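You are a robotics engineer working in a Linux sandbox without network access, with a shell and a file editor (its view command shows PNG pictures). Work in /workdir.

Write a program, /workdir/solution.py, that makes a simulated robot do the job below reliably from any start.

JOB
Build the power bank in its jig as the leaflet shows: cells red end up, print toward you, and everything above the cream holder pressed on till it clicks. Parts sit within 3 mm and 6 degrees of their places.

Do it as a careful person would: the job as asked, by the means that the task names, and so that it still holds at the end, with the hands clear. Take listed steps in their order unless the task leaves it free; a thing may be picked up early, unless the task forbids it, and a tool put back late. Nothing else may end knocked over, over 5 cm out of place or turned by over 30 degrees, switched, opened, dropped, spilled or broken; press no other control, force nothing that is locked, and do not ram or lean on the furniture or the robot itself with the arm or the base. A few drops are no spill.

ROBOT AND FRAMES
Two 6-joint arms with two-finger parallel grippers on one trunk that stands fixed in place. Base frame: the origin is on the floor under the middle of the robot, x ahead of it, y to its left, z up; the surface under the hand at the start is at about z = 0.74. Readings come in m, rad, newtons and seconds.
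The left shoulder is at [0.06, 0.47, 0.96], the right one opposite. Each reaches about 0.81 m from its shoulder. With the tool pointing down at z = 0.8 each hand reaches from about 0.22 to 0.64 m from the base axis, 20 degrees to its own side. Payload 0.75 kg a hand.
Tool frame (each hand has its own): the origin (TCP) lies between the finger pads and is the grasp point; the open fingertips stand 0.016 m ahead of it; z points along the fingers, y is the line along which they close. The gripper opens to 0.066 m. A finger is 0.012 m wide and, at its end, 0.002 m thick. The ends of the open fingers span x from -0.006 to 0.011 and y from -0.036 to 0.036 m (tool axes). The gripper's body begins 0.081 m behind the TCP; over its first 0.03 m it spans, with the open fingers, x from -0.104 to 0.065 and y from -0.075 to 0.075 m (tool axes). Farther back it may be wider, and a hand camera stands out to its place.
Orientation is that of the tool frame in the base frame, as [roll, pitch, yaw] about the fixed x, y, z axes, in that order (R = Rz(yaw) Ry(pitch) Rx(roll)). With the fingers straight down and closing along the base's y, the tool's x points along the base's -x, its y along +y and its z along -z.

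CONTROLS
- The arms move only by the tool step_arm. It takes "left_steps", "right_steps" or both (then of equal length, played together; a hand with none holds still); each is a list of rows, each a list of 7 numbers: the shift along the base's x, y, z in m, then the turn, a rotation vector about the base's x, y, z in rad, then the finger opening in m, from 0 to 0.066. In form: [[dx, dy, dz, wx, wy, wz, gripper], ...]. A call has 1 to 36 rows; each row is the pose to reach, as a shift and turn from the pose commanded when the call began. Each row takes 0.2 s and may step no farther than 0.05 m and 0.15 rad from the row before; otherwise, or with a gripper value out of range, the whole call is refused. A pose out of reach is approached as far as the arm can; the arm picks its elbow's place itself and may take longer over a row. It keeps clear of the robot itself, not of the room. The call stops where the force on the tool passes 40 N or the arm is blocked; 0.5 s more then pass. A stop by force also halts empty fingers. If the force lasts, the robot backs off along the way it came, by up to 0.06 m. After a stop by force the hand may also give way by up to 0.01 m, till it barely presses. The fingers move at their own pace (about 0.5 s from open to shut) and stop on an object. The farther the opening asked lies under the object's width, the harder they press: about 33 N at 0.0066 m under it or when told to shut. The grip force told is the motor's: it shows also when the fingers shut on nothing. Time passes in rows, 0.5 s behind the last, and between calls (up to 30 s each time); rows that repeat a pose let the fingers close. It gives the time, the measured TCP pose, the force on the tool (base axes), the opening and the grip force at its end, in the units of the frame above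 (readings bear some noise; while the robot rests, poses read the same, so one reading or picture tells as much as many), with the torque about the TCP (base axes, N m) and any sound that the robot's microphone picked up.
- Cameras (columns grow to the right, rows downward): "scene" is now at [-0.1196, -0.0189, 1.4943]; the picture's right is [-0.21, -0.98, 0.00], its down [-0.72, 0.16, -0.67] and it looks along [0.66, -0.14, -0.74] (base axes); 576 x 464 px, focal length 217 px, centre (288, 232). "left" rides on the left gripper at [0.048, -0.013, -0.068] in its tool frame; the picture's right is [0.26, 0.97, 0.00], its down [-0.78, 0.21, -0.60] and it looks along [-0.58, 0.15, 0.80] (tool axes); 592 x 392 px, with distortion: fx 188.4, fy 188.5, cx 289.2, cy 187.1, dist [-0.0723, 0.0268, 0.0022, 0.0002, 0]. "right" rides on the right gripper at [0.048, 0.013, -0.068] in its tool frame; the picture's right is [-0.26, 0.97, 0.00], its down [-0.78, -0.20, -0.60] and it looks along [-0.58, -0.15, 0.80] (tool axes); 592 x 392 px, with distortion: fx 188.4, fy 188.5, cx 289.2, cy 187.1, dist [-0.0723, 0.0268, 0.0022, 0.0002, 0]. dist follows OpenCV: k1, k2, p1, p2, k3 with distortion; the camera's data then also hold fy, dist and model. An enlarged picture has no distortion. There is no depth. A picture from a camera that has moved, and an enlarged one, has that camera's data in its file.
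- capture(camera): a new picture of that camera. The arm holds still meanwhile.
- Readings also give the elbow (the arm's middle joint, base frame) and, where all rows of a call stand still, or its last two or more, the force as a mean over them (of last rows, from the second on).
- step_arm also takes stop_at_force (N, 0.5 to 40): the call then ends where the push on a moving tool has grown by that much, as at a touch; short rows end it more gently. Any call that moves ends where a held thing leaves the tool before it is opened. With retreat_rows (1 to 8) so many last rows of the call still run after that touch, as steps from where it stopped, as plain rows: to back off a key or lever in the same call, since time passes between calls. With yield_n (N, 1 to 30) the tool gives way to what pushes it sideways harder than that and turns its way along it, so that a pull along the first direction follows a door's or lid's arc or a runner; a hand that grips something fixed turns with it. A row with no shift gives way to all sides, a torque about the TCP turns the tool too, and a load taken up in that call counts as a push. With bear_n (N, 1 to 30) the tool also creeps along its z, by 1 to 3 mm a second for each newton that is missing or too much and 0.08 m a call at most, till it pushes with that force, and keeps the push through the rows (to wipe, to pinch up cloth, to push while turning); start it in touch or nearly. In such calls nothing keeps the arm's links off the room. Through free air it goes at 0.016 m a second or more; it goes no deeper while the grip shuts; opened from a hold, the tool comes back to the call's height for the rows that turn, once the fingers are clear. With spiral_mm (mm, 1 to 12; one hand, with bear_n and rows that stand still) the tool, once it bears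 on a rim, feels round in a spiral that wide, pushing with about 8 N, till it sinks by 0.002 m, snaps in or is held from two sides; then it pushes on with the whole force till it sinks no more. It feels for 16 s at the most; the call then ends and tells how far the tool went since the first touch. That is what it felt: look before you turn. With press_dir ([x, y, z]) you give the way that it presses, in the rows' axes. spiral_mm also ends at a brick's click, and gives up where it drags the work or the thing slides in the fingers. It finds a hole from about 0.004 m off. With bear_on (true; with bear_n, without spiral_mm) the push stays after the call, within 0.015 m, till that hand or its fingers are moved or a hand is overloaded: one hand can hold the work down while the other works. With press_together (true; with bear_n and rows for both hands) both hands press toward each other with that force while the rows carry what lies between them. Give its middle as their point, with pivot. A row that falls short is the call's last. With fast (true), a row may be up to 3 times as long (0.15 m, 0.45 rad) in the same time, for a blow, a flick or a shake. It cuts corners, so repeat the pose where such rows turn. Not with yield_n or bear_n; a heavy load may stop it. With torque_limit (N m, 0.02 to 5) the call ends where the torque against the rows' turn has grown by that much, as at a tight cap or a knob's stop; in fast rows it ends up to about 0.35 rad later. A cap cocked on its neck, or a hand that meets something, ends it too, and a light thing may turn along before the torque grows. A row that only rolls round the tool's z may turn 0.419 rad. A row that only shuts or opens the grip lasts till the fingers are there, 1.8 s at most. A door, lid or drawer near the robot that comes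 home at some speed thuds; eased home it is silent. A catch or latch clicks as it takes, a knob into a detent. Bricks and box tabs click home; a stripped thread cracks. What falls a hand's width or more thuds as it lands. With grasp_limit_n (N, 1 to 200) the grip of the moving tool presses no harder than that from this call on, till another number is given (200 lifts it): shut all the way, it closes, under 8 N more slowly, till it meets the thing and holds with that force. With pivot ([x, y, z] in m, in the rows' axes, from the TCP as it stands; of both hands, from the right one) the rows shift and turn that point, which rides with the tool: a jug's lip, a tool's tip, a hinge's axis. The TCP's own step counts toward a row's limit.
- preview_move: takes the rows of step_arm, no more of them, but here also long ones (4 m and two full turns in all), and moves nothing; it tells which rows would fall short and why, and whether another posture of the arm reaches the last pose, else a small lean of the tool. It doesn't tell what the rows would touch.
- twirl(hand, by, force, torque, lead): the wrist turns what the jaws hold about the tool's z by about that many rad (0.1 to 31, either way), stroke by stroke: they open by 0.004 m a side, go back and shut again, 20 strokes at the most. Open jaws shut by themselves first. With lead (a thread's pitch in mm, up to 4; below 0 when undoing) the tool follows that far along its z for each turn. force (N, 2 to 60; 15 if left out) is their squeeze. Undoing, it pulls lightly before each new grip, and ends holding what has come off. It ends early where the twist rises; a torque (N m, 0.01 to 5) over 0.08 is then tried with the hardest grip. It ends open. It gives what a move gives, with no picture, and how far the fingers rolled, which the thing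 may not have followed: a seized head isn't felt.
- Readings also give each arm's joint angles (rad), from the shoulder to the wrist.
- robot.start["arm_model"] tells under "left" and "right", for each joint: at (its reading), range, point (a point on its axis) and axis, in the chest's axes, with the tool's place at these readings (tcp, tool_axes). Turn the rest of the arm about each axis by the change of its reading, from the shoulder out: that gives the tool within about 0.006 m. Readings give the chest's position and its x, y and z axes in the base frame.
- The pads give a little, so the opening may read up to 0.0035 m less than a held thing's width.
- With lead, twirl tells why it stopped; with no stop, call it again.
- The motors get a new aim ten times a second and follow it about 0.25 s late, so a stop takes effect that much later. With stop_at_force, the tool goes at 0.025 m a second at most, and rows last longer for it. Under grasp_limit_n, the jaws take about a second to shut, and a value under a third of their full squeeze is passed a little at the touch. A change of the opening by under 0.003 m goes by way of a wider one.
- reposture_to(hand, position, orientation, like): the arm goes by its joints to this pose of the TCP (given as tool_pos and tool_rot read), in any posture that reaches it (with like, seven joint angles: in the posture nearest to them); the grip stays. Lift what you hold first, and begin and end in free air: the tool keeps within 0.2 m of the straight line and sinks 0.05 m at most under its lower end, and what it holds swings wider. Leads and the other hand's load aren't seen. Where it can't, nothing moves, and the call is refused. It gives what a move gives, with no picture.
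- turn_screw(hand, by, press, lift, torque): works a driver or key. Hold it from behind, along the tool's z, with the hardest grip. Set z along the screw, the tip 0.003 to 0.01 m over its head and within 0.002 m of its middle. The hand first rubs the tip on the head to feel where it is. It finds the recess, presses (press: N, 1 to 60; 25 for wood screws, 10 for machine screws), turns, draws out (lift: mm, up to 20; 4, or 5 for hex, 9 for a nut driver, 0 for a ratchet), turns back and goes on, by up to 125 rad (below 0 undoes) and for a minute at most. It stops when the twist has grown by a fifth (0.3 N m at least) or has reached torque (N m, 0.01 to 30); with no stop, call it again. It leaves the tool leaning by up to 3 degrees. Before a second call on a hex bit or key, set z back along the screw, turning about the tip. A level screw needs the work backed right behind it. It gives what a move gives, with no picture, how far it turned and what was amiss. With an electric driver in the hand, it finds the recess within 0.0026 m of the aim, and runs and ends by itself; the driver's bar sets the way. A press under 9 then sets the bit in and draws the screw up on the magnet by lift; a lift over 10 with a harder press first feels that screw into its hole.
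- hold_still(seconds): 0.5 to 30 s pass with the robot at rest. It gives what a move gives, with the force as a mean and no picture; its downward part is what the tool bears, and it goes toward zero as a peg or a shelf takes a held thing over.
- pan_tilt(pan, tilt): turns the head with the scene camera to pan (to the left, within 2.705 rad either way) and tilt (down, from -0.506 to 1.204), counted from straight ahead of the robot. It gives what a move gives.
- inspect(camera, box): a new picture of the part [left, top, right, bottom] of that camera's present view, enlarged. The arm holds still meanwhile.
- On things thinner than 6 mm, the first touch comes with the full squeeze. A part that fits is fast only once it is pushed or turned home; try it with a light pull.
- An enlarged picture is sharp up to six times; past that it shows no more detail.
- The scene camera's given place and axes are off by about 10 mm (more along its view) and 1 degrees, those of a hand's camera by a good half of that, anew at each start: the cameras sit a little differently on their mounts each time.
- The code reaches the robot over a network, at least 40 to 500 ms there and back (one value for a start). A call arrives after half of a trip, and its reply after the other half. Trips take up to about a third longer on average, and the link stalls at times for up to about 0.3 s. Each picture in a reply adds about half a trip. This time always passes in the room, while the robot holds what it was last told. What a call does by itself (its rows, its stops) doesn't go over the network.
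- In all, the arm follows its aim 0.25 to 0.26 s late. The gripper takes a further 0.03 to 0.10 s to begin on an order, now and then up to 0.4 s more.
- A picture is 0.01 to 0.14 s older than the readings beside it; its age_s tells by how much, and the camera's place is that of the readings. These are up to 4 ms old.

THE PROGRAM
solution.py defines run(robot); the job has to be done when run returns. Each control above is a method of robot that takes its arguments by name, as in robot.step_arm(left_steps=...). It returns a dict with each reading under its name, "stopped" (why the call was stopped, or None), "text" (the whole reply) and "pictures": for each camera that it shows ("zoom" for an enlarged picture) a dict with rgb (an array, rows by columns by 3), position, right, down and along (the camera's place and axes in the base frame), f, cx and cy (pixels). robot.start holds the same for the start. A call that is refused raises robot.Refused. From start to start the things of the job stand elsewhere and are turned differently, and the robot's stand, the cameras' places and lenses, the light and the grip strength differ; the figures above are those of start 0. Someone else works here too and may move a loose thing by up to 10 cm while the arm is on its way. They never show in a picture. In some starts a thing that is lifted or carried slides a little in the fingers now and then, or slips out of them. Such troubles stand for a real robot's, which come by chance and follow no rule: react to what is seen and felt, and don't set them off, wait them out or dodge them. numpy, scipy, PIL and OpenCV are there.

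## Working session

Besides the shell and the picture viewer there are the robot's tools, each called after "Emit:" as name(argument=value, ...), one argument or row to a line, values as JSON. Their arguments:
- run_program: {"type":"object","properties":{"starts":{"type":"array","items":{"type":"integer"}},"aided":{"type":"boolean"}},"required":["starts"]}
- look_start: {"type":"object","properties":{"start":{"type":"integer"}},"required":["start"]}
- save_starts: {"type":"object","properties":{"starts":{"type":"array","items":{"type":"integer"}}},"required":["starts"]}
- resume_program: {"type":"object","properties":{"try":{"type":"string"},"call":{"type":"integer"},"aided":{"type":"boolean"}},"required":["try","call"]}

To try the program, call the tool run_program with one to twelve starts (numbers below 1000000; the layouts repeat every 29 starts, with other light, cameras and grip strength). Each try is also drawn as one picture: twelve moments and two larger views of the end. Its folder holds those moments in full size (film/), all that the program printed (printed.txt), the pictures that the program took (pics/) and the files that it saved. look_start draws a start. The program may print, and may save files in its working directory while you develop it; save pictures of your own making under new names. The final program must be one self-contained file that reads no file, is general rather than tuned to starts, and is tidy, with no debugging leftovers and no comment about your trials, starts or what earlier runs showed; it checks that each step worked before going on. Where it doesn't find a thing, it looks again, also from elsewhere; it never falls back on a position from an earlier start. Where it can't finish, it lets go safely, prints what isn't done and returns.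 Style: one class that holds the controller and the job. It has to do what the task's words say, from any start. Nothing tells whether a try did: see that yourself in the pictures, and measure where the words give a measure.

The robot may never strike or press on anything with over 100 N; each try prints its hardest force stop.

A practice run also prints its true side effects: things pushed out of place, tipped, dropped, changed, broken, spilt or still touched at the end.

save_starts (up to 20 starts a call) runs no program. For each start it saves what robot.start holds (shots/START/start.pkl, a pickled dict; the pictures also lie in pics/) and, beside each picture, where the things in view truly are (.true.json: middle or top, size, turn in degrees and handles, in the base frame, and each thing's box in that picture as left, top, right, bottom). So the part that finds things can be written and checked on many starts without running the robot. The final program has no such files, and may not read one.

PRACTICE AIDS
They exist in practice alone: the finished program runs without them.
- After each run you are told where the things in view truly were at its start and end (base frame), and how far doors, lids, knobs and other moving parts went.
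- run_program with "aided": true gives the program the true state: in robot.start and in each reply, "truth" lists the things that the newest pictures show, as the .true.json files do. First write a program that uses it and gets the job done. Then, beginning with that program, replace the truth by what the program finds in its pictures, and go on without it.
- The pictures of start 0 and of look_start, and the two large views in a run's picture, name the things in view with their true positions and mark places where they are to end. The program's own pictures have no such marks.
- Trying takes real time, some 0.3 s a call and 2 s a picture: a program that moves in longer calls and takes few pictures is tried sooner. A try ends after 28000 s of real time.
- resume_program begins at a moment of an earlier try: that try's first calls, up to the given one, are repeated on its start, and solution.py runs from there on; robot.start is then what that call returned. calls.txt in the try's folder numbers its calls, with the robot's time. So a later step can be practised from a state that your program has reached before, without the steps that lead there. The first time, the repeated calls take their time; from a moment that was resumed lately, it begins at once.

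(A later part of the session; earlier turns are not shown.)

```bash
cd /workdir/src; cat e_parts.py f_job.py
```

```text
# ---------------------------------------------------------------- the station and the parts
# The station's frame has its origin on the mat under the middle of the jig, x to the robot's right,
# y away from it and z up. A part's frame lies the same way when it is seated, with z = 0 at its foot.

TABLE = -8 * MM
AREA = np.array([(-0.6, -0.45), (0.6, 0.18)])
CELL_SPOTS = [(x, y) for y in (22, -22) for x in (-39, -13, 13, 39)]
PORTS = (-37, -17, 3)

BASE = shape(
    box(116, 68, (3.6, 22), "black", 0.1), *[bore(x, y, 22, 19.05) for x, y in CELL_SPOTS],
    *[rod(x, 0, (22, 56), 7.6, "black", 0, (1,)) + rod(x, 0, (56, 68), 4.5, "black", 0, ()) for x in (-52.5, 52.5)])
STATION = shape(
    box(800, (-215, 105), (-8, -0.1), "mat", 1),
    *[box(x, 84, (0, 3.3), "silver", 0.1) for x in both_sides(63.6, 72)],
    *[box(x, y, (0, 3.3), "silver", 0.1) for x in both_sides(30, 63.6) for y in both_sides(38.9, 46)],
    *[box(around(-282, 196), around(y, 32), (0, 16), "grey", 0.3) for y in (-110, -175)],
    *[box(around(-190, 84), around(y, 20), (0, 14), "grey", 0.3) + bore(-216, y, 14, 5.7) + bore(-164, y, 14, 5.7) for y in (20, -40)],
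    box(around(-70, 80), around(-160, 26), (0, 10), "grey", 0.3), window(-70, -160, 10, 25.2, 5.7),
    box(around(45, 32), around(-160, 26), (0, 10), "grey", 0.3), window(45, -160, 10, 14, 5.2),
    *[box(around(x, 26), around(-170, 20), (0, 12), "grey", 0.3) + window(x, -170, 12, 13.3, 5.6) for x in (115, 160, 205)],
    *[box(around(x, 7), around(-15, 70), (0, 7), "black", 0.3) for x in (-361, -309)],
    box(116, 68, (3.6, 22), "black", 0.1), *[bore(x, y, 22, 19.05) for x, y in CELL_SPOTS])
MAT, FIXTURES = shape(STATION.solids[:1]), shape(STATION.solids[1:])
# The table, the leaflet and the walls; in the robot's frame, the platform that bears the arms and the room that the robot keeps round it.
ROOM = shape(*[box(*spans, None)[-1:] for spans in ((1800, (-700, 400), (-200, -8)), ((-262, 245), (121, 220), (-8, 330)),
                                                    ((-900, -700), (-700, 400), (-8, 900)), (1800, (290, 400), (-8, 900)))])
WALLS = shape(ROOM.solids[1:])
HEADROOM = shape(box(1400, (-450, 180), (-200, 92), None)[-1:])
PLATFORM = shape(box((-300, 170), 1300, (775, 840), None)[-1:])
BODY = shape(box((-300, 188), 1300, (700, 850), None)[-1:], *[box((-30, 150), around(y, 180), (700, 1000), None)[-1:] for y in (-470, 470)])

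SHAPES = dict(
    cell=shape(rod(0, 0, (0, 65), 18.5, "teal", 2.5), patch(20, 20, (55.5, 61.5), "red"), disc(65.15, 13.9, "red"), disc(65.15, 6.6, "silver"), patch(14, 14, 1, None, True)),
    holder=shape(box(114, 66, (0, 7), "cream"), box(39.8, 13.9, (7, 16.8), "cream"), window(0, 0, 16.8, 25, 5.2),
                 *[bore(x, y, 7, 19.9) for x, y in CELL_SPOTS], *[bore(x, 0, 7, 5.7) for x in (-52.5, 52.5)],
                 *[bore(x, y, 7, 4.5) for x in (-26, 26) for y in (-22, 22)]),
    rail=shape(box(100, 12, (12.5, 21), "red", 0.8), *[rod(x, 0, (0.4, 12.5), 3.8, "silver", 1, (-1,)) for x in (-26, 26)],
               *[window(x, 0, 12.2, 9, 9, -1, "silver") + bore(x, 0, 21, 4) for x in (-39, -13, 13, 39)]),
    board=shape(box(96, 27, (7.1, 8.6), "green"), box(24, 4.5, (0, 7.1), "black"),
                *[box(around(x, 14.4), 7, (8.6, 23), "silver") + window(x, 0, 23, 12.7, 4.9) for x in PORTS],
                box(around(24, 18), 7.7, (8.6, 15.7), "black"), box(around(41.8, 6.5), 6.5, (8.6, 13.1), "silver"),
                rod(41.8, 0, (13.1, 24.7), 3.2, "black", 1, (1,))),
    display=shape(box(20, 18, (6.5, 15.5), "white", 0.7), box(12, 3.5, (0, 6.5), "gold", 0.4), window(0, 0, 15.5, 17.8, 15.85, 1, "black"),
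                  window(0, -6.4, 15.5, 15.8, 1.4, 1, "azure")),
    shell=shape(*[box(124, y, (0, 88), "slate") for y in both_sides(35, 38)], *[box(x, 76, (0, 88), "slate") for x in both_sides(59, 62)]),
    lid=shape(box(124, 76, (5, 8), "black", 0.2), box(117, 69, (0, 5), "black"), box(55, around(19.2, 11), (5, 21.5), "black", 3),
              *[window(x, 0, 8, 15.7, 8.5) for x in PORTS], window(23.9, 0, 8, 18.8, 16.5), bore(41.6, 0, 8, 11.8)),
    button=shape(rod(0, 0, (0, 14), 10, "orange", 0.9)),
    plug=shape(box(16, 9, (12, 20), "white", 0.8), box(12, 4.6, (0.5, 12), "white", 0.2)))


ROUND = pose(turn(np.outer(np.arange(0, 360, 15) * DEG, Z)))
HALF_TURN = ROUND[12]
# Points on a cell's red band and red top, and their normals.
RED_END = (np.vstack([carry(ROUND, np.array(point) * MM) for point in ((9.25, 0, 54), (9.25, 0, 58.5), (9.25, 0, 63), (5.1, 0, 65))]),
           np.vstack([carry(ROUND, normal) for normal in (X, X, X, Z)]))
STRIPE = np.array([(x, -6.4, 15.5) for x in np.linspace(-7, 7, 15)]) * MM
PRINT = np.array([(x, -38, z) for z in range(44, 62, 2) for x in np.linspace(-30, 30, 100)]) * MM
UPRIGHT, ON_FRONT, ON_BACK, ON_TOP = pose(turn(np.outer(np.array([0, 90, -90, 180]) * DEG, X)))
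ON_LEFT, ON_RIGHT = pose(turn(np.outer(np.array([-90, 90]) * DEG, Y)))
# The ways in which a loose part may lie, as turns in degrees from upright.
TILTS = {name: [a * X for a in about_x] + [a * Y for a in about_y] for name, about_x, about_y in (
    ("cell", (0, 90, 180), ()), ("holder", (0,), ()), ("rail", (0, 90, 180), ()), ("board", (0, 30, -30, 130, -130, 180), ()),
    ("display", (0, 50, -50, 90, -90, 180), (50, -50, 90, -90)), ("shell", (0,), ()), ("lid", (0,), ()), ("button", (0, 90), ()), ("plug", (0, 85, 180), (85,)))}
SPARES = np.array([2.2, 4, 7]) * MM
# How a part may lean toward the robot as it enters its seat.
LEANS = np.array([0, 4, 8, 12]) * DEG
# Where a grasp does not fit as it is, it may be taken higher, or turned about the vertical, or leaning: rise, twist, lean and cost.
EASINGS = [(rise * MM, twist * DEG, lean * DEG, 2 * rise + (abs(twist) + abs(lean)) / 6 + 6 * bool(twist or lean) + (twist / 15) ** 2)
           for twist, lean in [(0, 0)] + [(side * twist, side * lean) for twist, lean in ((0, 10), (15, 0), (0, 20), (30, 0), (0, 30), (45, 0)) for side in (1, -1)]
           for rise in (0, 1.5, 3)]
# The stroke that finds a way in: how far under the rim, how far short and how much of the slope.
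STROKE = ((-2.5, 1, 1), (0, 1, 1), (2, 1, 1), (3.5, 0.8, 1), (5, 0.6, 1), (6, 0.3, 0.9), (7, 0, 0.6), (8, 0, 0.3))
# How far a thing may have slid, or have gone astray: shift and turn.
SLID, ASTRAY = (2.5 * MM, 0.07), (7 * MM, 0.25)
AWKWARD = 24
TRIES, MOST_SNAGS = 10, 40
LEVERAGE, BOLDNESS = 0.25, (1, 1.15, 1.5)
RUN_IN, LIFT, HOVER, PROUD = 40 * MM, 40 * MM, 12 * MM, 2 * MM


def gap_cost(gaps):
    return np.where(gaps > -1.2 * MM, 10 * np.exp(-np.maximum(gaps / (1.2 * MM), -1)), np.inf)


def cheapest(costs, most=25):
    order = np.argsort(costs)[:most]
    return order[np.isfinite(costs[order])]


def pinch(at, axis, width, bite=2, cost=0.0, skews=(0,), angles=range(0, 360, 15), shallow=False):
    """Grasps, from all sides, that close along an axis on a point; the tips pass it by bite.

    In a shallow grasp it is the tips' lowest corner that comes to the point."""
    rows = []
    for angle in angles:
        z = turn(axis * angle * DEG) @ (X if axis is Z else -Z)
        for y in (axis, -axis):
            for skew in skews:
                rot = np.column_stack([np.cross(y, z), y, z]) @ turn(X * skew * DEG)
                tip = TIP_EDGES[int(rot[2, 0] < 0)] if shallow else PAD
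                rows.append((pose(rot, np.array(at) * MM + rot @ (bite * MM * Z - tip)), width * MM, cost + 0.1 * abs(skew)))
    return rows


def unlike(turns, tilts, step):
    """The tilts, each turned about the vertical in steps of degrees, but for those that look like an earlier one."""
    kept = []
    for m in (pose(turn(np.outer(np.arange(0, 360, step) * DEG, Z)))[:, None] @ tilts).reshape(-1, 4, 4):
        if not kept or apart(Record(turns=turns), m, np.array(kept)).min() > 4 * DEG:
            kept.append(m)
    return np.array(kept)


def part(name, seats, entries, release, turns, rests, presses, *pinches, slopes=(0, 0), short=1.8, clicks=True, force=12, firm=0.0, slant=0, twin=None):
    """What there is to know of a kind of part.

    It has to find its way in at the entries, in mm over the seat; it lands short of them by some mm, its foot sloping by
    so many degrees along x and y. It may be let go between the two heights of release, and is then pressed home at the
    presses, with the force at most and the share firm of it at least, by fingers that slant by so many degrees. It looks
    alike after its turns, has the outline of its twin and lies safely on its rests."""
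    body = SHAPES[name]
    grasps, widths, costs = map(np.array, zip(*[row for rows in pinches for row in rows]))
    own = placed((body, EYE))
    free, dense = hand_gaps(grasps, widths, own) > -1.2 * MM, surface(body, 3000).points
    for width in set(widths):
        free[widths == width] &= distances(carry(inverse(grasps[widths == width]), dense), placed((fingers_shape(width), EYE)), MM).min(1) > -0.7 * MM
    end_on = (np.linalg.norm(carry(grasps, MOUNT[:3, 3] * [1, 0, 1])[:, :2], axis=1) < 0.018) & (body.size[2] > 3 * body.size[0])
    grasps, widths, costs = grasps[free], widths[free], (costs + 2 * end_on)[free]
    room = [np.min([hand_gaps(grasps @ pose(at=-back * Z), np.minimum(widths + 2 * spare, WIDEST), own) for back in (0, 0.008, 0.02)], 0) for spare in SPARES]
    attitudes = unlike(turns, pose(turn(np.array(TILTS[name]) * DEG)), 7.5 if body.size.max() > 0.03 else 15)
    return Record(name=name, shape=body, colour=body.solids[0].colour, middle=body.middle, size=body.size, skin=surface(body, 500),
                  points=np.vstack([s.corners for s in body.solids] + [body.edges[::4, :3], surface(body, 150).points]),
                  turns=turns, twin=twin, attitudes=attitudes, rests=unlike(turns, np.array(rests), 15),
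                  grasps=grasps, widths=widths, costs=costs, room=np.array(room), passes={},
                  seats=pose(at=np.array(seats) * MM), entries=np.array(entries) * MM, release=np.array(release) * MM,
                  slopes=np.array(slopes) * DEG, short=short * MM, presses=np.array(presses) * MM, clicks=clicks, force=force, firm=firm,
                  slant=slant * DEG, deepest=min(release[1] + 1.5, entries[-1] - 0.6) * MM)


HALF, SLANTS = range(0, 181, 15), (-75, -60, -45, 45, 60, 75)
CELL = part("cell", [(x, y, 4) for x, y in CELL_SPOTS], [18], (0, 8), ROUND, [UPRIGHT], [(0, 0, 65)],
            *[pinch((0, 0, z), X, 18.5, bite, angles=HALF) for z, bite in ((57, 3), (36, 4), (14, 4))],
            slopes=(3, 4), clicks=False, firm=0.35, twin=shifted(ON_TOP, 65 * MM * Z))
HOLDER = part("holder", [(0, 0, 56)], [13], (9.5, 10), ROUND[::12], [UPRIGHT], [(16, 0, 16.8), (-16, 0, 16.8)],
              pinch((0, 0, 13.5), X, 39.8, 1), *[pinch((x, 0, 13.5), Y, 13.9, 1, cost=0.02 * x) for x in (0, 13)],
              short=0.4, clicks=False, firm=0.35)
RAIL = part("rail", [(0, y, 56.8) for y in (-22, 22)], [5.8], (0, 3), ROUND[::12], [ON_FRONT, ON_TOP], [(-26, 0, 21), (26, 0, 21)],
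            pinch((44, 0, 18), Y, 12, cost=1, skews=(0, -5, 5)), *[pinch((x, 0, 17.5), Y, 12, cost=0.015 * x) for x in (0, 26)],
            *[pinch((x, 0, 16.7), Z, 8.8, cost=0.015 * x) for x in (0, 13, 41)], pinch((26, 0, 5), X, 3.8, 2, 7, angles=range(105, 256, 15)),
            short=1.2)
BOARD = part("board", [(0, 0, 65.7)], [7], (0, 3), ROUND[:1], [UPRIGHT], [(3, 0, 23)],
             pinch((-17, 0, 19), X, 54.4, 1), *[pinch((x, 0, 17.5), Y, 7, cost=0.015 * abs(x)) for x in PORTS],
             *[pinch((x, 0, 7.85), Y, 27, 4, cost=1) for x in (-30, 30)], *[pinch((x, y, 7.85), Z, 1.5, 1, cost=1.5) for x in (-30, 30) for y in (-9, 9)],
             slopes=(1.5, 5), twin=HALF_TURN)
DISPLAY = part("display", [(24, 0, 75.4)], [6], (0, 3), ROUND[:1], [ON_FRONT, ON_BACK, ON_TOP, ON_LEFT, ON_RIGHT], [(0, 0, 15.5)],
               pinch((0, 0, 12), X, 20, 0), pinch((0, 0, 10.5), X, 20, 0, 0.5, angles=SLANTS, shallow=True), pinch((0, 0, 12), Y, 18, 0),
               pinch((0, 0, 2.5), Y, 3.5, cost=1), *[pinch((0, y, 10.7), Z, 9.5, 0, cost=1) for y in (-6, 6)],
               *[pinch((0, 0, 12), unit((10, y, 0)), 26.3, 3, 7, angles=SLANTS) for y in (-9, 9)],
               slopes=(3, 5), twin=HALF_TURN)
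SHELL = part("shell", [(0, 0, 3.6)], [60, 18.4], (0, 8), ROUND[:1], [UPRIGHT], [(0, -36.5, 88), (0, 36.5, 88)],
             *[pinch((x, y, 79), X, 3, cost=0.03 * abs(y)) for x in (-60.5, 60.5) for y in (-18, 0, 18)],
             *[pinch((x, y, 79), Y, 3, cost=0.03 * abs(x)) for x in (-30, 0, 30) for y in (-36.5, 36.5)],
             twin=HALF_TURN)
LID = part("lid", [(0, 0, 86.6)], [5], (0, 3), ROUND[:1], [UPRIGHT], [(-4, -9, 8), (0, 19.2, 21.5)],
           pinch((0, 19.2, 16), X, 55, 1), *[pinch((x, 19.2, 16), Y, 11, cost=0.02 * abs(x)) for x in (-18, 0, 18)],
           *[pinch((x, -15, 4), Z, 8, 1, cost=2) for x in (-52, 52)], slopes=(1.5, 2), force=18, firm=1)
BUTTON = part("button", [(41.8, 0, 85.3)], [9.2], (0, 5), ROUND, [UPRIGHT, ON_TOP, ON_FRONT], [(0, 0, 14)],
              pinch((0, 0, 10), X, 10, angles=HALF), pinch((0, 0, 5), X, 10, angles=HALF), pinch((0, 0, 7), Z, 14, 1, cost=1, angles=(0,)),
              slopes=(3, 4), slant=55, twin=shifted(ON_TOP, 14 * MM * Z))
PLUG = part("plug", [(PORTS[i], 0, 83.6) for i in (2, 0, 1)], [5], (0, 2), ROUND[::12], [ON_FRONT, ON_TOP], [(0, 0, 20)],
            pinch((0, 0, 16.5), X, 16, 1), pinch((0, 0, 16.5), X, 16, 0.5, 2, angles=SLANTS, shallow=True), pinch((0, 0, 16), Y, 9, 1, 4),
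            pinch((0, 0, 4), Y, 4.7, 1, cost=1), pinch((0, 0, 10), Z, 19.7, 1, cost=1))
PARTS = (CELL, HOLDER, RAIL, BOARD, DISPLAY, SHELL, LID, BUTTON, PLUG)


def bearable(part, point):
    """How hard a seated part may be pressed at a point; what rides on the board must not lever it off its header."""
    return min(part.force, LEVERAGE / max(abs(point[0]), MM)) if part in (DISPLAY, BUTTON, PLUG) else part.force
# ---------------------------------------------------------------- the controller

LEARNING = np.array([0.5, 0.6, 0.35, 0.15, 0.15, 0.15])
PARKED = np.array([-0.15, -0.45, 1.75, 0, 1.6, 0])
# The robot's frame in that of a station right before it, from where the search for the station sets out.
FACING = pose(turn(Z * np.pi / 2), (-0.065, -0.6225, -0.748))
# Where a hand's camera looks to measure its arm, for the right arm.
LANDMARKS = ((150, -150), (0, 0), (50, -100), (-50, -150), (0, 0), (150, -100), (-70, -100), (0, -50))


class Snag(Exception):
    """A step did not work out."""


class PowerBankBuilder:
    def __init__(self, robot):
        self.robot = robot
        self.setbacks = (Snag, robot.Refused, ValueError)
        self.random = np.random.default_rng(0)
        self.arms = [self.new_arm("right", 1), self.new_arm("left", -1)]
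        self.lenses = dict(robot.start["pictures"])
        self.room, self.head = FACING, EYE
        self.midline, self.nearer = 0.0, self.arms[0]
        self.things, self.built, self.fumbles = [], [], []
        self.last_seen, self.mat_colours = {}, {}
        self.most_found = np.inf
< truncated lines 207-366 >
...       """Glides up to a pose; where that would stretch the arm too far, the shoulder alone lifts the tool as high."""
        if leeway(self.straight(arm, arm.joints, goal, pace)).min() > 0.05:
            self.glide(arm, goal, pace, learn=learn)
        else:
            self.dip(arm, min(self.tool(arm)[2, 3] - goal[2, 3], -5 * MM))

    def alight(self, arm, tool, point, hover, tolerance, lever=0.0):
        """Lands a point of the tool where a pose has it; from the height of hover on it sinks by the shoulder alone."""
        way_down = arm.base[:3, :3] @ jacobian(arm.joints, point)[:3, 1]
        ready = shifted(tool, way_down / way_down[2] * hover)
        self.glide(arm, ready, 4 * MM)
        self.settle(arm, ready, [tolerance, tolerance, 2.5 * MM], point, 8, lever)
        before = carry(self.tool(arm), point) - carry(tool, point)  #D
        for _ in range(3):
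            height = (carry(self.tool(arm), point) - carry(tool, point))[2]
            if height > 1.2 * MM:
                self.dip(arm, height + 1.5 * MM)
        print("   alight", self.robot.n, (before * 1e3).round(1), ((carry(self.tool(arm), point) - carry(tool, point)) * 1e3).round(1))  #D

    def bear_down(self, arm, point, most, enough, stages=6):
        """Bears down with a point of the tool, in stages up to a force, till that is enough or something comes loose."""
        touching, give, popped = arm.aim, -jacobian(arm.joints, point)[2] / STIFFNESS, self.popped
        start = carry(self.tool(arm), point)  #D
        for shares in np.linspace(0, 1, 2 * stages + 1)[1:].reshape(stages, 2):
            if self.popped <= popped and not enough(shares[-1]):
                self.play(arm, touching + np.outer(most * shares, give))
                print("    F %.1f" % (most * shares[-1]), ((carry(self.tool(arm), point) - start) * 1e3).round(1), self.robot.last[arm.name + "_force"])  #D
        self.relax(arm)

    def settle(self, arm, goal, tolerance, point=PAD, tries=4, lever=0.0):
        """Corrects the arm until a point of the tool is where the goal has it, within a tolerance along x, y and z.

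        With a lever, all that lies so far from the point has to be about as near."""
        scale = np.r_[np.broadcast_to(tolerance, 3), [1.2 * MM / max(lever, 0.048)] * 3]
        for attempt in range(tries + 1):
            tool = self.tool(arm)
            miss = np.r_[carry(goal, point) - carry(tool, point), offset(tool, goal)[3:]] / scale
            if np.linalg.norm(miss) < 1 or attempt == tries:
                return np.linalg.norm(miss)
            rows = np.kron(np.eye(2), arm.base[:3, :3]) @ jacobian(arm.joints + arm.bias, point) / scale[:, None]
            self.follow(arm, [arm.joints + np.linalg.solve(rows.T @ rows + np.eye(6) / 0.025 ** 2, rows.T @ miss)])

    def arm_solids(self, arm):
        """The hand, the forearm and what the hand holds, as (shape, pose) pairs."""
        _, axes, points = chain(arm.joints + arm.bias)
        forearm = arm.base @ pose(np.column_stack([np.cross(axes[2], axes[3]), axes[2], axes[3]]), points[2])
        return self.hand_solids(arm) + [(FOREARM_SHAPE, forearm)] + ([(arm.held.part.shape, arm.held.pose)] if arm.held else [])

    def put(self, thing, m):
        """Takes a thing to be at this pose, also within the hand that holds it."""
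        thing.pose = m
        for arm in self.arms:
            if arm.held is thing:
                arm.grasp = inverse(m) @ self.tool(arm)

    def lying(self, but=None):
        """The things that no hand holds, as (shape, pose) pairs."""
        return [(thing.part.shape, thing.pose) for thing in self.things if thing is not but and all(thing is not arm.held for arm in self.arms)]

    def obstacles(self, but=None, arm=None, wary=False):
        """All that is in a hand's way; with an arm, the other arm too, and if wary, all room that unknown things may take up."""
        more = (self.arm_solids(self.other(arm)) if arm else []) + [(HEADROOM, EYE)] * wary
        return placed((ROOM, EYE), (BODY, self.room), (STATION, EYE), (BASE, EYE), *self.lying(but), *more)

    def arm_gaps(self, arm, joints, solids):
        """How far the arm and its load stay from the solids in these postures."""
        tools, _, points = chain(joints + arm.bias)
        tools, points = arm.base @ tools, carry(arm.base, points)
        forearm = points[:, 2:3] + np.linspace(0, 1, 8)[:, None] * (points[:, 3:4] - points[:, 2:3])
        gaps = np.minimum(hand_gaps(tools, arm.opening, solids), distances(forearm, solids, 0.07).min(1) - 0.045)
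        if arm.held:
            gaps = np.minimum(gaps, distances(carry(tools @ inverse(arm.grasp), arm.held.part.points), solids).min(1))
        return gaps

    def way_to(self, arm, goal, solids):
        """Postures by way of which the arm gets to the goal without touching anything."""
        start = arm.joints
        ends = self.arm_gaps(arm, np.array([start, goal]), solids)
        tips = self.tool(arm, np.array([start, goal]))[:, :3, 3]

        def free(a, b, margin):
            path = np.linspace(a, b, int(np.abs(b - a).max() / 0.04) + 3)
            away = np.linalg.norm(self.tool(arm, path)[:, None, :3, 3] - tips, axis=2)
            return (self.arm_gaps(arm, path, solids) > np.minimum((ends - MM + 0.12 * away).min(1), margin)).all()

        def raised(joints, by):
            return np.clip(joints + by * np.array([0, -1, 0.25, 0, 0, 0]), LOWEST + 0.05, HIGHEST - 0.05)

        for margin in (16 * MM, 8 * MM) * int(ends[1] > -4 * MM):
            routes = [[], [raised((start + goal) / 2, 0.2)], [raised((start + goal) / 2, 0.45)]]
            routes += [[raised(start, by), raised(goal, by)] for by in (0.12, 0.25, 0.5, 0.8)]
            routes += [[raised(end, self.random.uniform(0.05, 0.7)) + self.random.normal(0, 0.12, 6) * [1, 0, 1, 1, 1, 0] for end in (start, goal)] for _ in range(25)]
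            for route in routes:
                stops = np.clip([start] + route + [goal], LOWEST, HIGHEST)
                if all(free(a, b, margin) for a, b in zip(stops, stops[1:])):
                    return stops
        raise Snag("there is no free way for the %s arm" % arm.name)

    def travel(self, arm, goal, wary=False):
        """Takes the arm to a posture, in swings that stay near straight lines."""
        stops = self.way_to(arm, goal, self.obstacles(arm=arm, wary=wary))
        for a, b in zip(stops, stops[1:]):
            for pieces in range(1, 6):
                tips = self.tool(arm, np.linspace(a, b, 8 * pieces + 1))[:, :3, 3]
                bows = np.array([tips[8 * i:8 * i + 9] - np.linspace(tips[8 * i], tips[8 * i + 8], 9) for i in range(pieces)])
                if np.linalg.norm(bows, axis=2).max() < 0.13 and bows[..., 2].min() > -0.03:
                    break
            for joints in np.linspace(a, b, pieces + 1)[1:]:
                self.swing(arm, joints)

    def park(self, arm):
        if np.abs(arm.joints - PARKED).max() > 0.1:
            self.travel(arm, PARKED)

    # ------------------------------------------------------------ looking

    def hand_solids(self, arm):
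        return [(body, self.tool(arm)) for body in (fingers_shape(arm.opening), PALM_SHAPE)]

    def look(self, arm, points=None):
        """A picture from a hand's camera (the scene camera, without an arm), enlarged to frame the points."""
        name = arm.name if arm else "scene"
        lens = self.lenses[name]
        size = np.array(lens["rgb"].shape[1::-1])
        low, high = np.zeros(2), size
        if points is not None:
            local = carry(inverse(self.tool(arm) @ arm.eye if arm else self.head), points.reshape(-1, 3))
            flat = np.clip(local[:, :2] / np.maximum(local[:, 2:], 0.01), -1.6, 1.6)
            k1, k2 = lens.get("dist", (0, 0))[:2]
            square = np.square(flat).sum(1, keepdims=True)
            pixels = np.clip(lens["f"] * flat * (1 + k1 * square + k2 * square ** 2) + [lens["cx"], lens["cy"]], 0, size)
            span = size * np.clip((np.ptp(pixels, axis=0) / size).max(), 1 / 6, 1)
            low = np.clip((pixels.min(0) + pixels.max(0) - span) / 2, 0, size - span)
            high = low + span
        pic = picture(self.call("inspect", camera=name, box=np.r_[low, high].round().astype(int).tolist())["pictures"]["zoom"])
        if arm:
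            arm.joints = joints_for(shifted(pic.pose @ inverse(arm.mount), -arm.shoulder), arm.counted, 0.08 * MM, 0.001)
        pic.pose = self.tool(arm) @ arm.eye if arm else self.head
        pic.hands = [body for each in self.arms for body in self.arm_solids(each)[:1 if each is arm else 3]]
        pic.name, pic.blockers = name, placed(*pic.hands).planes
        return pic

    def look_at(self, arm, thing, also=np.zeros((0, 3))):
        """A picture of a thing and of some more points, with all that may hide the thing."""
        middle = carry(thing.pose, thing.part.middle)
        pic = self.look(arm, np.vstack([middle + (carry(thing.pose, thing.part.points) - middle) * 1.15, middle + 0.02 * np.r_[np.eye(3), -np.eye(3)], also]))
        pic.blockers = placed(*pic.hands, *self.lying(thing), (BASE, EYE), (FIXTURES, EYE), (PLATFORM, self.room)).planes
        return pic

    def vantages(self, arm, target, distance, zeniths=(0, 50 * DEG), n=1500):
        """Postures from which the hand's camera sees a point above the fingertips."""
        zenith, azimuth, roll = self.random.uniform([zeniths[0], -np.pi, -np.pi], [zeniths[1], np.pi, np.pi], (n, 3)).T
        rot = turn(np.outer(azimuth, Z)) @ turn(np.outer(np.pi + zenith, Y)) @ turn(np.outer(roll, Z))
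        cameras = pose(rot @ turn(-0.38 * X), target - distance * rot[:, :, 2])
        joints = self.postures(arm, cameras @ inverse(arm.eye)).reshape(-1, 6)
        return joints[self.freedom(arm, joints) > 0.4]

    # ------------------------------------------------------------ calibration

    def find_station(self):
        """Finds the station with the scene camera, and so where the robot stands; tells whether it is plainly there."""
        told, self.room = picture(self.lenses["scene"]).pose, FACING
        for cover in (spread([0.05, 0.03, 0.01], [0.02, 0.02, 0.03]), spread(0.005, 0.01)):
            self.head = self.room @ told
            self.stand()
            pic = self.look(None, STATION.corners[0] * 1.1)
            found = locate(STATION, EYE, pic, cover, 20000)
            self.head = inverse(found.pose) @ self.head
            step = offset(found.pose, EYE)
            self.room = pose(turn(step[5] * Z), step[:3] * [1, 1, 0]) @ self.room
        self.stand()
        pic.pose, self.mat_colours = self.head, {}
        self.balance(pic)
        print(round(found.match, 2), self.room[:3, 3])  #D
        return found.match > 0.5

    def stand(self):
        for arm in self.arms:
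            arm.base = self.room @ pose(at=arm.shoulder)

    def find_fingers(self, arm):
        """Finds how the hand's camera sits, from the fingers in its pictures."""
        found = Record(pose=EYE, cover=about(spread(6 * MM, 0.008), EYE, arm.mount[:3, 3]))
        for width in (0.03, WIDEST):
            self.grip(arm, width)
            pic = self.look(arm, carry(self.tool(arm), np.array([(0, y, z) for y in (-0.04, 0.04) for z in (-0.025, 0.03)])))
            pic.pose, pic.blockers = arm.mount, pic.blockers[:0]
            found = locate(fingers_shape(arm.opening), found.pose, pic, found.cover + spread(0.2 * MM, 0.001), 4000)
        arm.eye = inverse(found.pose) @ arm.mount
        arm.fingers = inverse(arm.eye), np.linalg.inv(np.linalg.cholesky(found.cover + spread(0.2 * MM, 0.002)))
        print(arm.name, round(found.match, 2))  #D

    def sight_station(self, arm):
        """Takes the station in the hand camera's view as one more measurement of the arm."""
        pic = self.look(arm)
        doubt = 0.15 if len(arm.sightings) > 3 else 1
        found = locate(STATION, EYE, pic, about(spread(0.015 * doubt, 0.04 * doubt), EYE, pic.pose[:3, 3]), 5000)
        if found.match > 0.45 and found.seen > 80:
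            self.balance(pic)
            cover = found.cover + about(spread(0.3 * MM, 0.0015), EYE, pic.pose[:3, 3])
            arm.sightings.append((arm.joints, inverse(pic.pose) @ found.pose, np.linalg.inv(np.linalg.cholesky(cover))))
            self.adjust(arm)

    def adjust(self, arm):
        """Fits the joints' zeros, the camera's mount and the shoulder's place to all sightings."""
        joints, stations, weights = map(np.array, zip(*arm.sightings))
        eye, base = inverse(arm.fingers[0]), self.room @ pose(at=arm.shoulder)
        usual = np.array([0.01] * 3 + [0.04] * 3 + [0.015, 0.015, 0.004, 0.004, 0.004, 0.02])

        def misfit(p):
            arm.bias, arm.base, arm.eye = p[:6], nudged(base, p[6:12]), nudged(EYE, p[12:]) @ eye
            misses = weights @ offset(EYE, self.tool(arm, joints) @ arm.eye @ stations)[..., None]
            return np.r_[misses.ravel(), p[:12] / usual, arm.fingers[1] @ p[12:]]

        misfit(least_squares(misfit, np.zeros(18), loss="soft_l1", f_scale=2, x_scale=0.01, max_nfev=30).x)

    def calibrate(self, arm):
        """Measures an arm by looking at the station from postures that are all unlike."""
        self.find_fingers(arm)
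        for x, y in 2 * LANDMARKS:
            if len(arm.sightings) < len(LANDMARKS):
                joints = self.vantages(arm, np.array([x if arm.signs[0] > 0 else -x - 180, y, 0]) * MM, 0.3)
                tools = self.tool(arm, joints)
                joints = joints[(carry(tools, SKIN[::4, :3])[..., 2].min(1) > 0.14) & (hand_gaps(tools, WIDEST, placed((ROOM, EYE))) > 0.015)]
                novelty = np.min([np.linalg.norm(np.sin((joints - before[0]) / 2), axis=1) for before in arm.sightings or [(PARKED,)]], axis=0)
                with suppress(Snag):
                    self.travel(arm, joints[np.argmax(novelty - 0.08 * np.abs(joints - arm.joints).sum(1))], wary=True)
                    self.sight_station(arm)
        print(arm.name, len(arm.sightings), "sightings", self.robot.n)  #D
        if len(arm.sightings) < len(LANDMARKS) / 2:
            raise Snag("the %s hand's camera does not find the station" % arm.name)
        self.travel(arm, PARKED, wary=True)
        arm.home = arm.base

    def prepare(self):
        """Finds the station, with the head turned if need be, and measures both arms against it."""
        self.stand()
        for arm in self.arms:
            self.swing(arm, PARKED)
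        glances = [-0.1, 0.25, -0.45]
        while not self.find_station():
            if not glances:
                raise Snag("the jig is not to be seen")
            self.call("pan_tilt", pan=glances.pop(0), tilt=0.85)
            self.lenses["scene"] = self.call("capture", camera="scene")["pictures"]["scene"]
        for arm in self.arms:
            self.calibrate(arm)
        self.midline = np.mean([arm.home[0, 3] for arm in self.arms])
        self.nearer = self.arms[int(self.midline > 0)]
```

```bash
cd /workdir/src; sed -n 14,190p f_job.py
```

```text
class PowerBankBuilder:
    def __init__(self, robot):
        self.robot = robot
        self.setbacks = (Snag, robot.Refused, ValueError)
        self.random = np.random.default_rng(0)
        self.arms = [self.new_arm("right", 1), self.new_arm("left", -1)]
        self.lenses = dict(robot.start["pictures"])
        self.room, self.head = FACING, EYE
        self.midline, self.nearer = 0.0, self.arms[0]
        self.things, self.built, self.fumbles = [], [], []
        self.last_seen, self.mat_colours = {}, {}
        self.most_found = np.inf
        self.due = self.fast = self.popped = self.mishaps = 0
        self.note(robot.start)
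        for arm in self.arms:
            arm.aim = arm.joints

    # ------------------------------------------------------------ talking to the robot

    @staticmethod
    def new_arm(name, side):
        mirror = np.diag([1, side, 1, 1]) @ MOUNT @ np.diag([side, 1, 1, 1])
        return Record(name=name, signs=np.array([side, 1, 1, side, 1, side]), shoulder=np.array([0.06, -0.47 * side, 0.96]),
                      mount=mirror, eye=mirror, base=EYE, home=EYE, bias=np.zeros(6), sightings=[], trim=np.zeros((2, 6)), ways=np.zeros(6),
                      width=WIDEST, held=None, declined=np.zeros((0, 6)))

    @property
    def owed(self):
        """How many of the clicks that are due have not been heard, or have been undone."""
        return max(self.due - self.fast, 0)

    def note(self, reply):
        """Takes in a reply's readings; counts the parts that are fast, and how often one came loose while a click was owed."""
        heard = reply.get("heard") or ""
        self.fast += heard.count("snap") - heard.count("pop")
        self.popped = self.popped + heard.count("pop") if self.owed else 0
        for arm in self.arms:
            if arm.name + "_tool_pos" in reply:
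                rot = Rotation.from_euler("xyz", reply[arm.name + "_tool_rot"]).as_matrix()
                arm.counted = np.array(reply[arm.name + "_joint angles"])[READ] * arm.signs
                arm.joints = joints_for(pose(rot, reply[arm.name + "_tool_pos"] - arm.shoulder), arm.counted, 0.08 * MM, 0.002)
                arm.opening = reply[arm.name + "_gripper_width"]
                if arm.held:
                    arm.held.pose = self.tool(arm) @ inverse(arm.grasp)
        return reply

    def call(self, control, mover=None, aim=None, **arguments):
        """Runs one of the robot's controls, keeping track of the moving arm's aim and of what the hands hold."""
        reply = self.note(getattr(self.robot, control)(**arguments))
        stop = reply.get("stopped") or ""
        halted, short = "commanded pose is now" in stop, any("out of reach" in key for key in reply)
        if mover:
            mover.aim = mover.joints if halted else mover.joints + self.lead(mover, mover.joints, mover.ways) if short else aim
        if short:
            mover.declined = np.vstack([mover.declined, aim])
        for arm in self.arms:
            if arm.held and (arm.opening < 0.6 * arm.grip_width - MM or arm.name + " hand): the held thing left" in stop):
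                thing, arm.held = arm.held, None
                if not self.on_stack(thing):
                    self.forget(thing)
                raise Snag("the %s slipped out of the fingers" % thing.part.name)
        if short or halted and "the held thing left" not in stop:
            raise Snag("the %s arm %s" % (mover.name, "was stopped" if halted else "fell short"))
        return reply

    def other(self, arm):
        return self.arms[arm is self.arms[0]]

    def tool(self, arm, joints=None):
        """The tool's true pose in the station's frame."""
        return arm.base @ chain((arm.joints if joints is None else joints) + arm.bias)[0]

    def postures(self, arm, tools):
        return joint_solutions(inverse(arm.base) @ tools) - arm.bias

    @staticmethod
    def freedom(arm, joints):
        """The leeway of postures; there is none near one that the arm fell short of."""
        return np.where((np.abs(joints[..., None, :] - arm.declined).max(-1) < 0.25).any(-1), 0, leeway(joints))

    def posture_near(self, arm, tools, joints):
        """Of the two postures for each tool pose, the one nearer to these joints."""
        both = self.postures(arm, tools)
        first = np.abs(both[..., 0, :] - joints).sum(-1) < np.abs(both[..., 1, :] - joints).sum(-1)
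        return np.where(first[..., None], both[..., 0, :], both[..., 1, :])

    # ------------------------------------------------------------ moving

    def lead(self, arm, joints, ways):
        """How far the joints' aims must lead them so that they move these ways (-1 to 1)."""
        torques = weight_torques(joints)
        trim = np.where(ways > 0, arm.trim[1], arm.trim[0])
        return ways * (DRAG + LOADED_DRAG * np.abs(torques)) - SAG * torques + np.abs(ways) * trim

    def play(self, arm, aims, width=None):
        """Plays joint aims as rows of step_arm; the fingers take up a new opening in the last row."""
        stops = np.vstack([arm.aim, aims])
        tools = chain(stops)[0]
        strides = np.linalg.norm(offset(tools[:-1], tools[1:]).reshape(-1, 2, 3), axis=2) / [0.04, 0.12]
        aims = np.vstack([np.linspace(a, b, int(stride.max()) + 2)[1:] for a, b, stride in zip(stops, stops[1:], strides)])
        while len(aims) > 36:
            self.play(arm, aims[:30])
            aims = aims[30:]
        rows = np.c_[offset(chain(arm.aim)[0], chain(aims)[0]), np.full(len(aims), arm.width)]
        arm.width = rows[-1, 6] = arm.width if width is None else float(np.clip(width, 0, WIDEST))
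        self.call("step_arm", arm, aims[-1], **{arm.name + "_steps": rows.tolist()})

    def grip(self, arm, width):
        self.play(arm, [arm.aim], width)

    def relax(self, arm):
        """Takes the strain off the joints, so that the arm neither creeps nor bears on anything."""
        arm.ways = np.zeros(6)
        self.play(arm, [arm.joints + self.lead(arm, arm.joints, arm.ways)])

    def swing(self, arm, joints, splits=2):
        """Goes to a posture through free air, in shorter swings if the robot refuses a long one."""
        ways = np.sign(joints - arm.joints)
        aim = np.clip(joints + self.lead(arm, joints, 0.7 * ways), LOWEST + 0.005, HIGHEST - 0.005)
        tool = chain(aim)[0]
        try:
            self.call("reposture_to", arm, aim, hand=arm.name, position=(tool[:3, 3] + arm.shoulder).tolist(),
                      orientation=Rotation.from_matrix(tool[:3, :3]).as_euler("xyz").tolist(), like=np.insert(aim * arm.signs, 2, 0).tolist())
            arm.ways = ways
            arm.trim *= 0.5
        except self.robot.Refused:
            if splits:
                for stop in ((arm.joints + joints) / 2, joints):
                    self.swing(arm, stop, splits - 1)
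            else:
                rows = int(np.abs(joints - arm.joints).sum() / 0.06) + 2
                self.follow(arm, np.linspace(arm.joints, joints, min(rows, 35))[1:], learn=False)

    def follow(self, arm, path, learn=True):
        """Leads the joints along a path, taking up each joint's slack where it turns back."""
        start = last = arm.joints
        lag, aims, driven = arm.aim - arm.joints, [], np.zeros(6, bool)
        for joints in path:
            moving = np.abs(joints - last) > 0.0005
            arm.ways = np.where(moving, np.sign(joints - last), arm.ways)
            driven |= moving
            lag = np.where(driven, self.lead(arm, joints, arm.ways), lag)
            if not aims:
                aims.append(start + lag)
            aims.append(joints + lag)
            last = np.where(moving, joints, last)
        self.play(arm, aims)
        if learn:
            missing = LEARNING * np.clip(arm.aim - arm.joints - self.lead(arm, arm.joints, arm.ways), -0.008, 0.008)
            telling = np.maximum(np.abs(arm.joints - start), np.abs(last - start)) > 0.003
            arm.trim[(arm.ways > 0).astype(int), np.arange(6)] += np.where(driven & telling, missing, 0)

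    def straight(self, arm, start, goal, pace):
        """The joint path from a posture straight to a tool pose, in steps of pace metres at most."""
        begin = self.tool(arm, start)
        step = offset(begin, goal)
        rows = int(np.clip(np.ceil(max(np.linalg.norm(step[:3]), 0.2 * np.linalg.norm(step[3:])) / pace), 1, 34))
        return self.posture_near(arm, nudged(begin, np.outer(np.arange(1, rows + 1) / rows, step)), start)

    def glide(self, arm, goal, pace=8 * MM, learn=True):
        path = self.straight(arm, arm.joints, goal, pace)
        if leeway(path).min() < 0:
            raise Snag("the way leads out of reach")
        self.follow(arm, path, learn)

    def dip(self, arm, depth):
        """Lowers or raises the tool by the shoulder alone, so that it does not stray."""
        turns = np.linspace(0, -depth / jacobian(arm.joints)[2, 1], count(abs(depth), 2.5 * MM) + 1)[1:]
        self.follow(arm, arm.joints + np.outer(turns, np.eye(6)[1]), learn=False)

    def withdraw(self, arm, goal, pace=8 * MM, learn=True):
        """Glides up to a pose; where that would stretch the arm too far, the shoulder alone lifts the tool as high."""
        if leeway(self.straight(arm, arm.joints, goal, pace)).min() > 0.05:
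            self.glide(arm, goal, pace, learn=learn)
        else:
            self.dip(arm, min(self.tool(arm)[2, 3] - goal[2, 3], -5 * MM))
```

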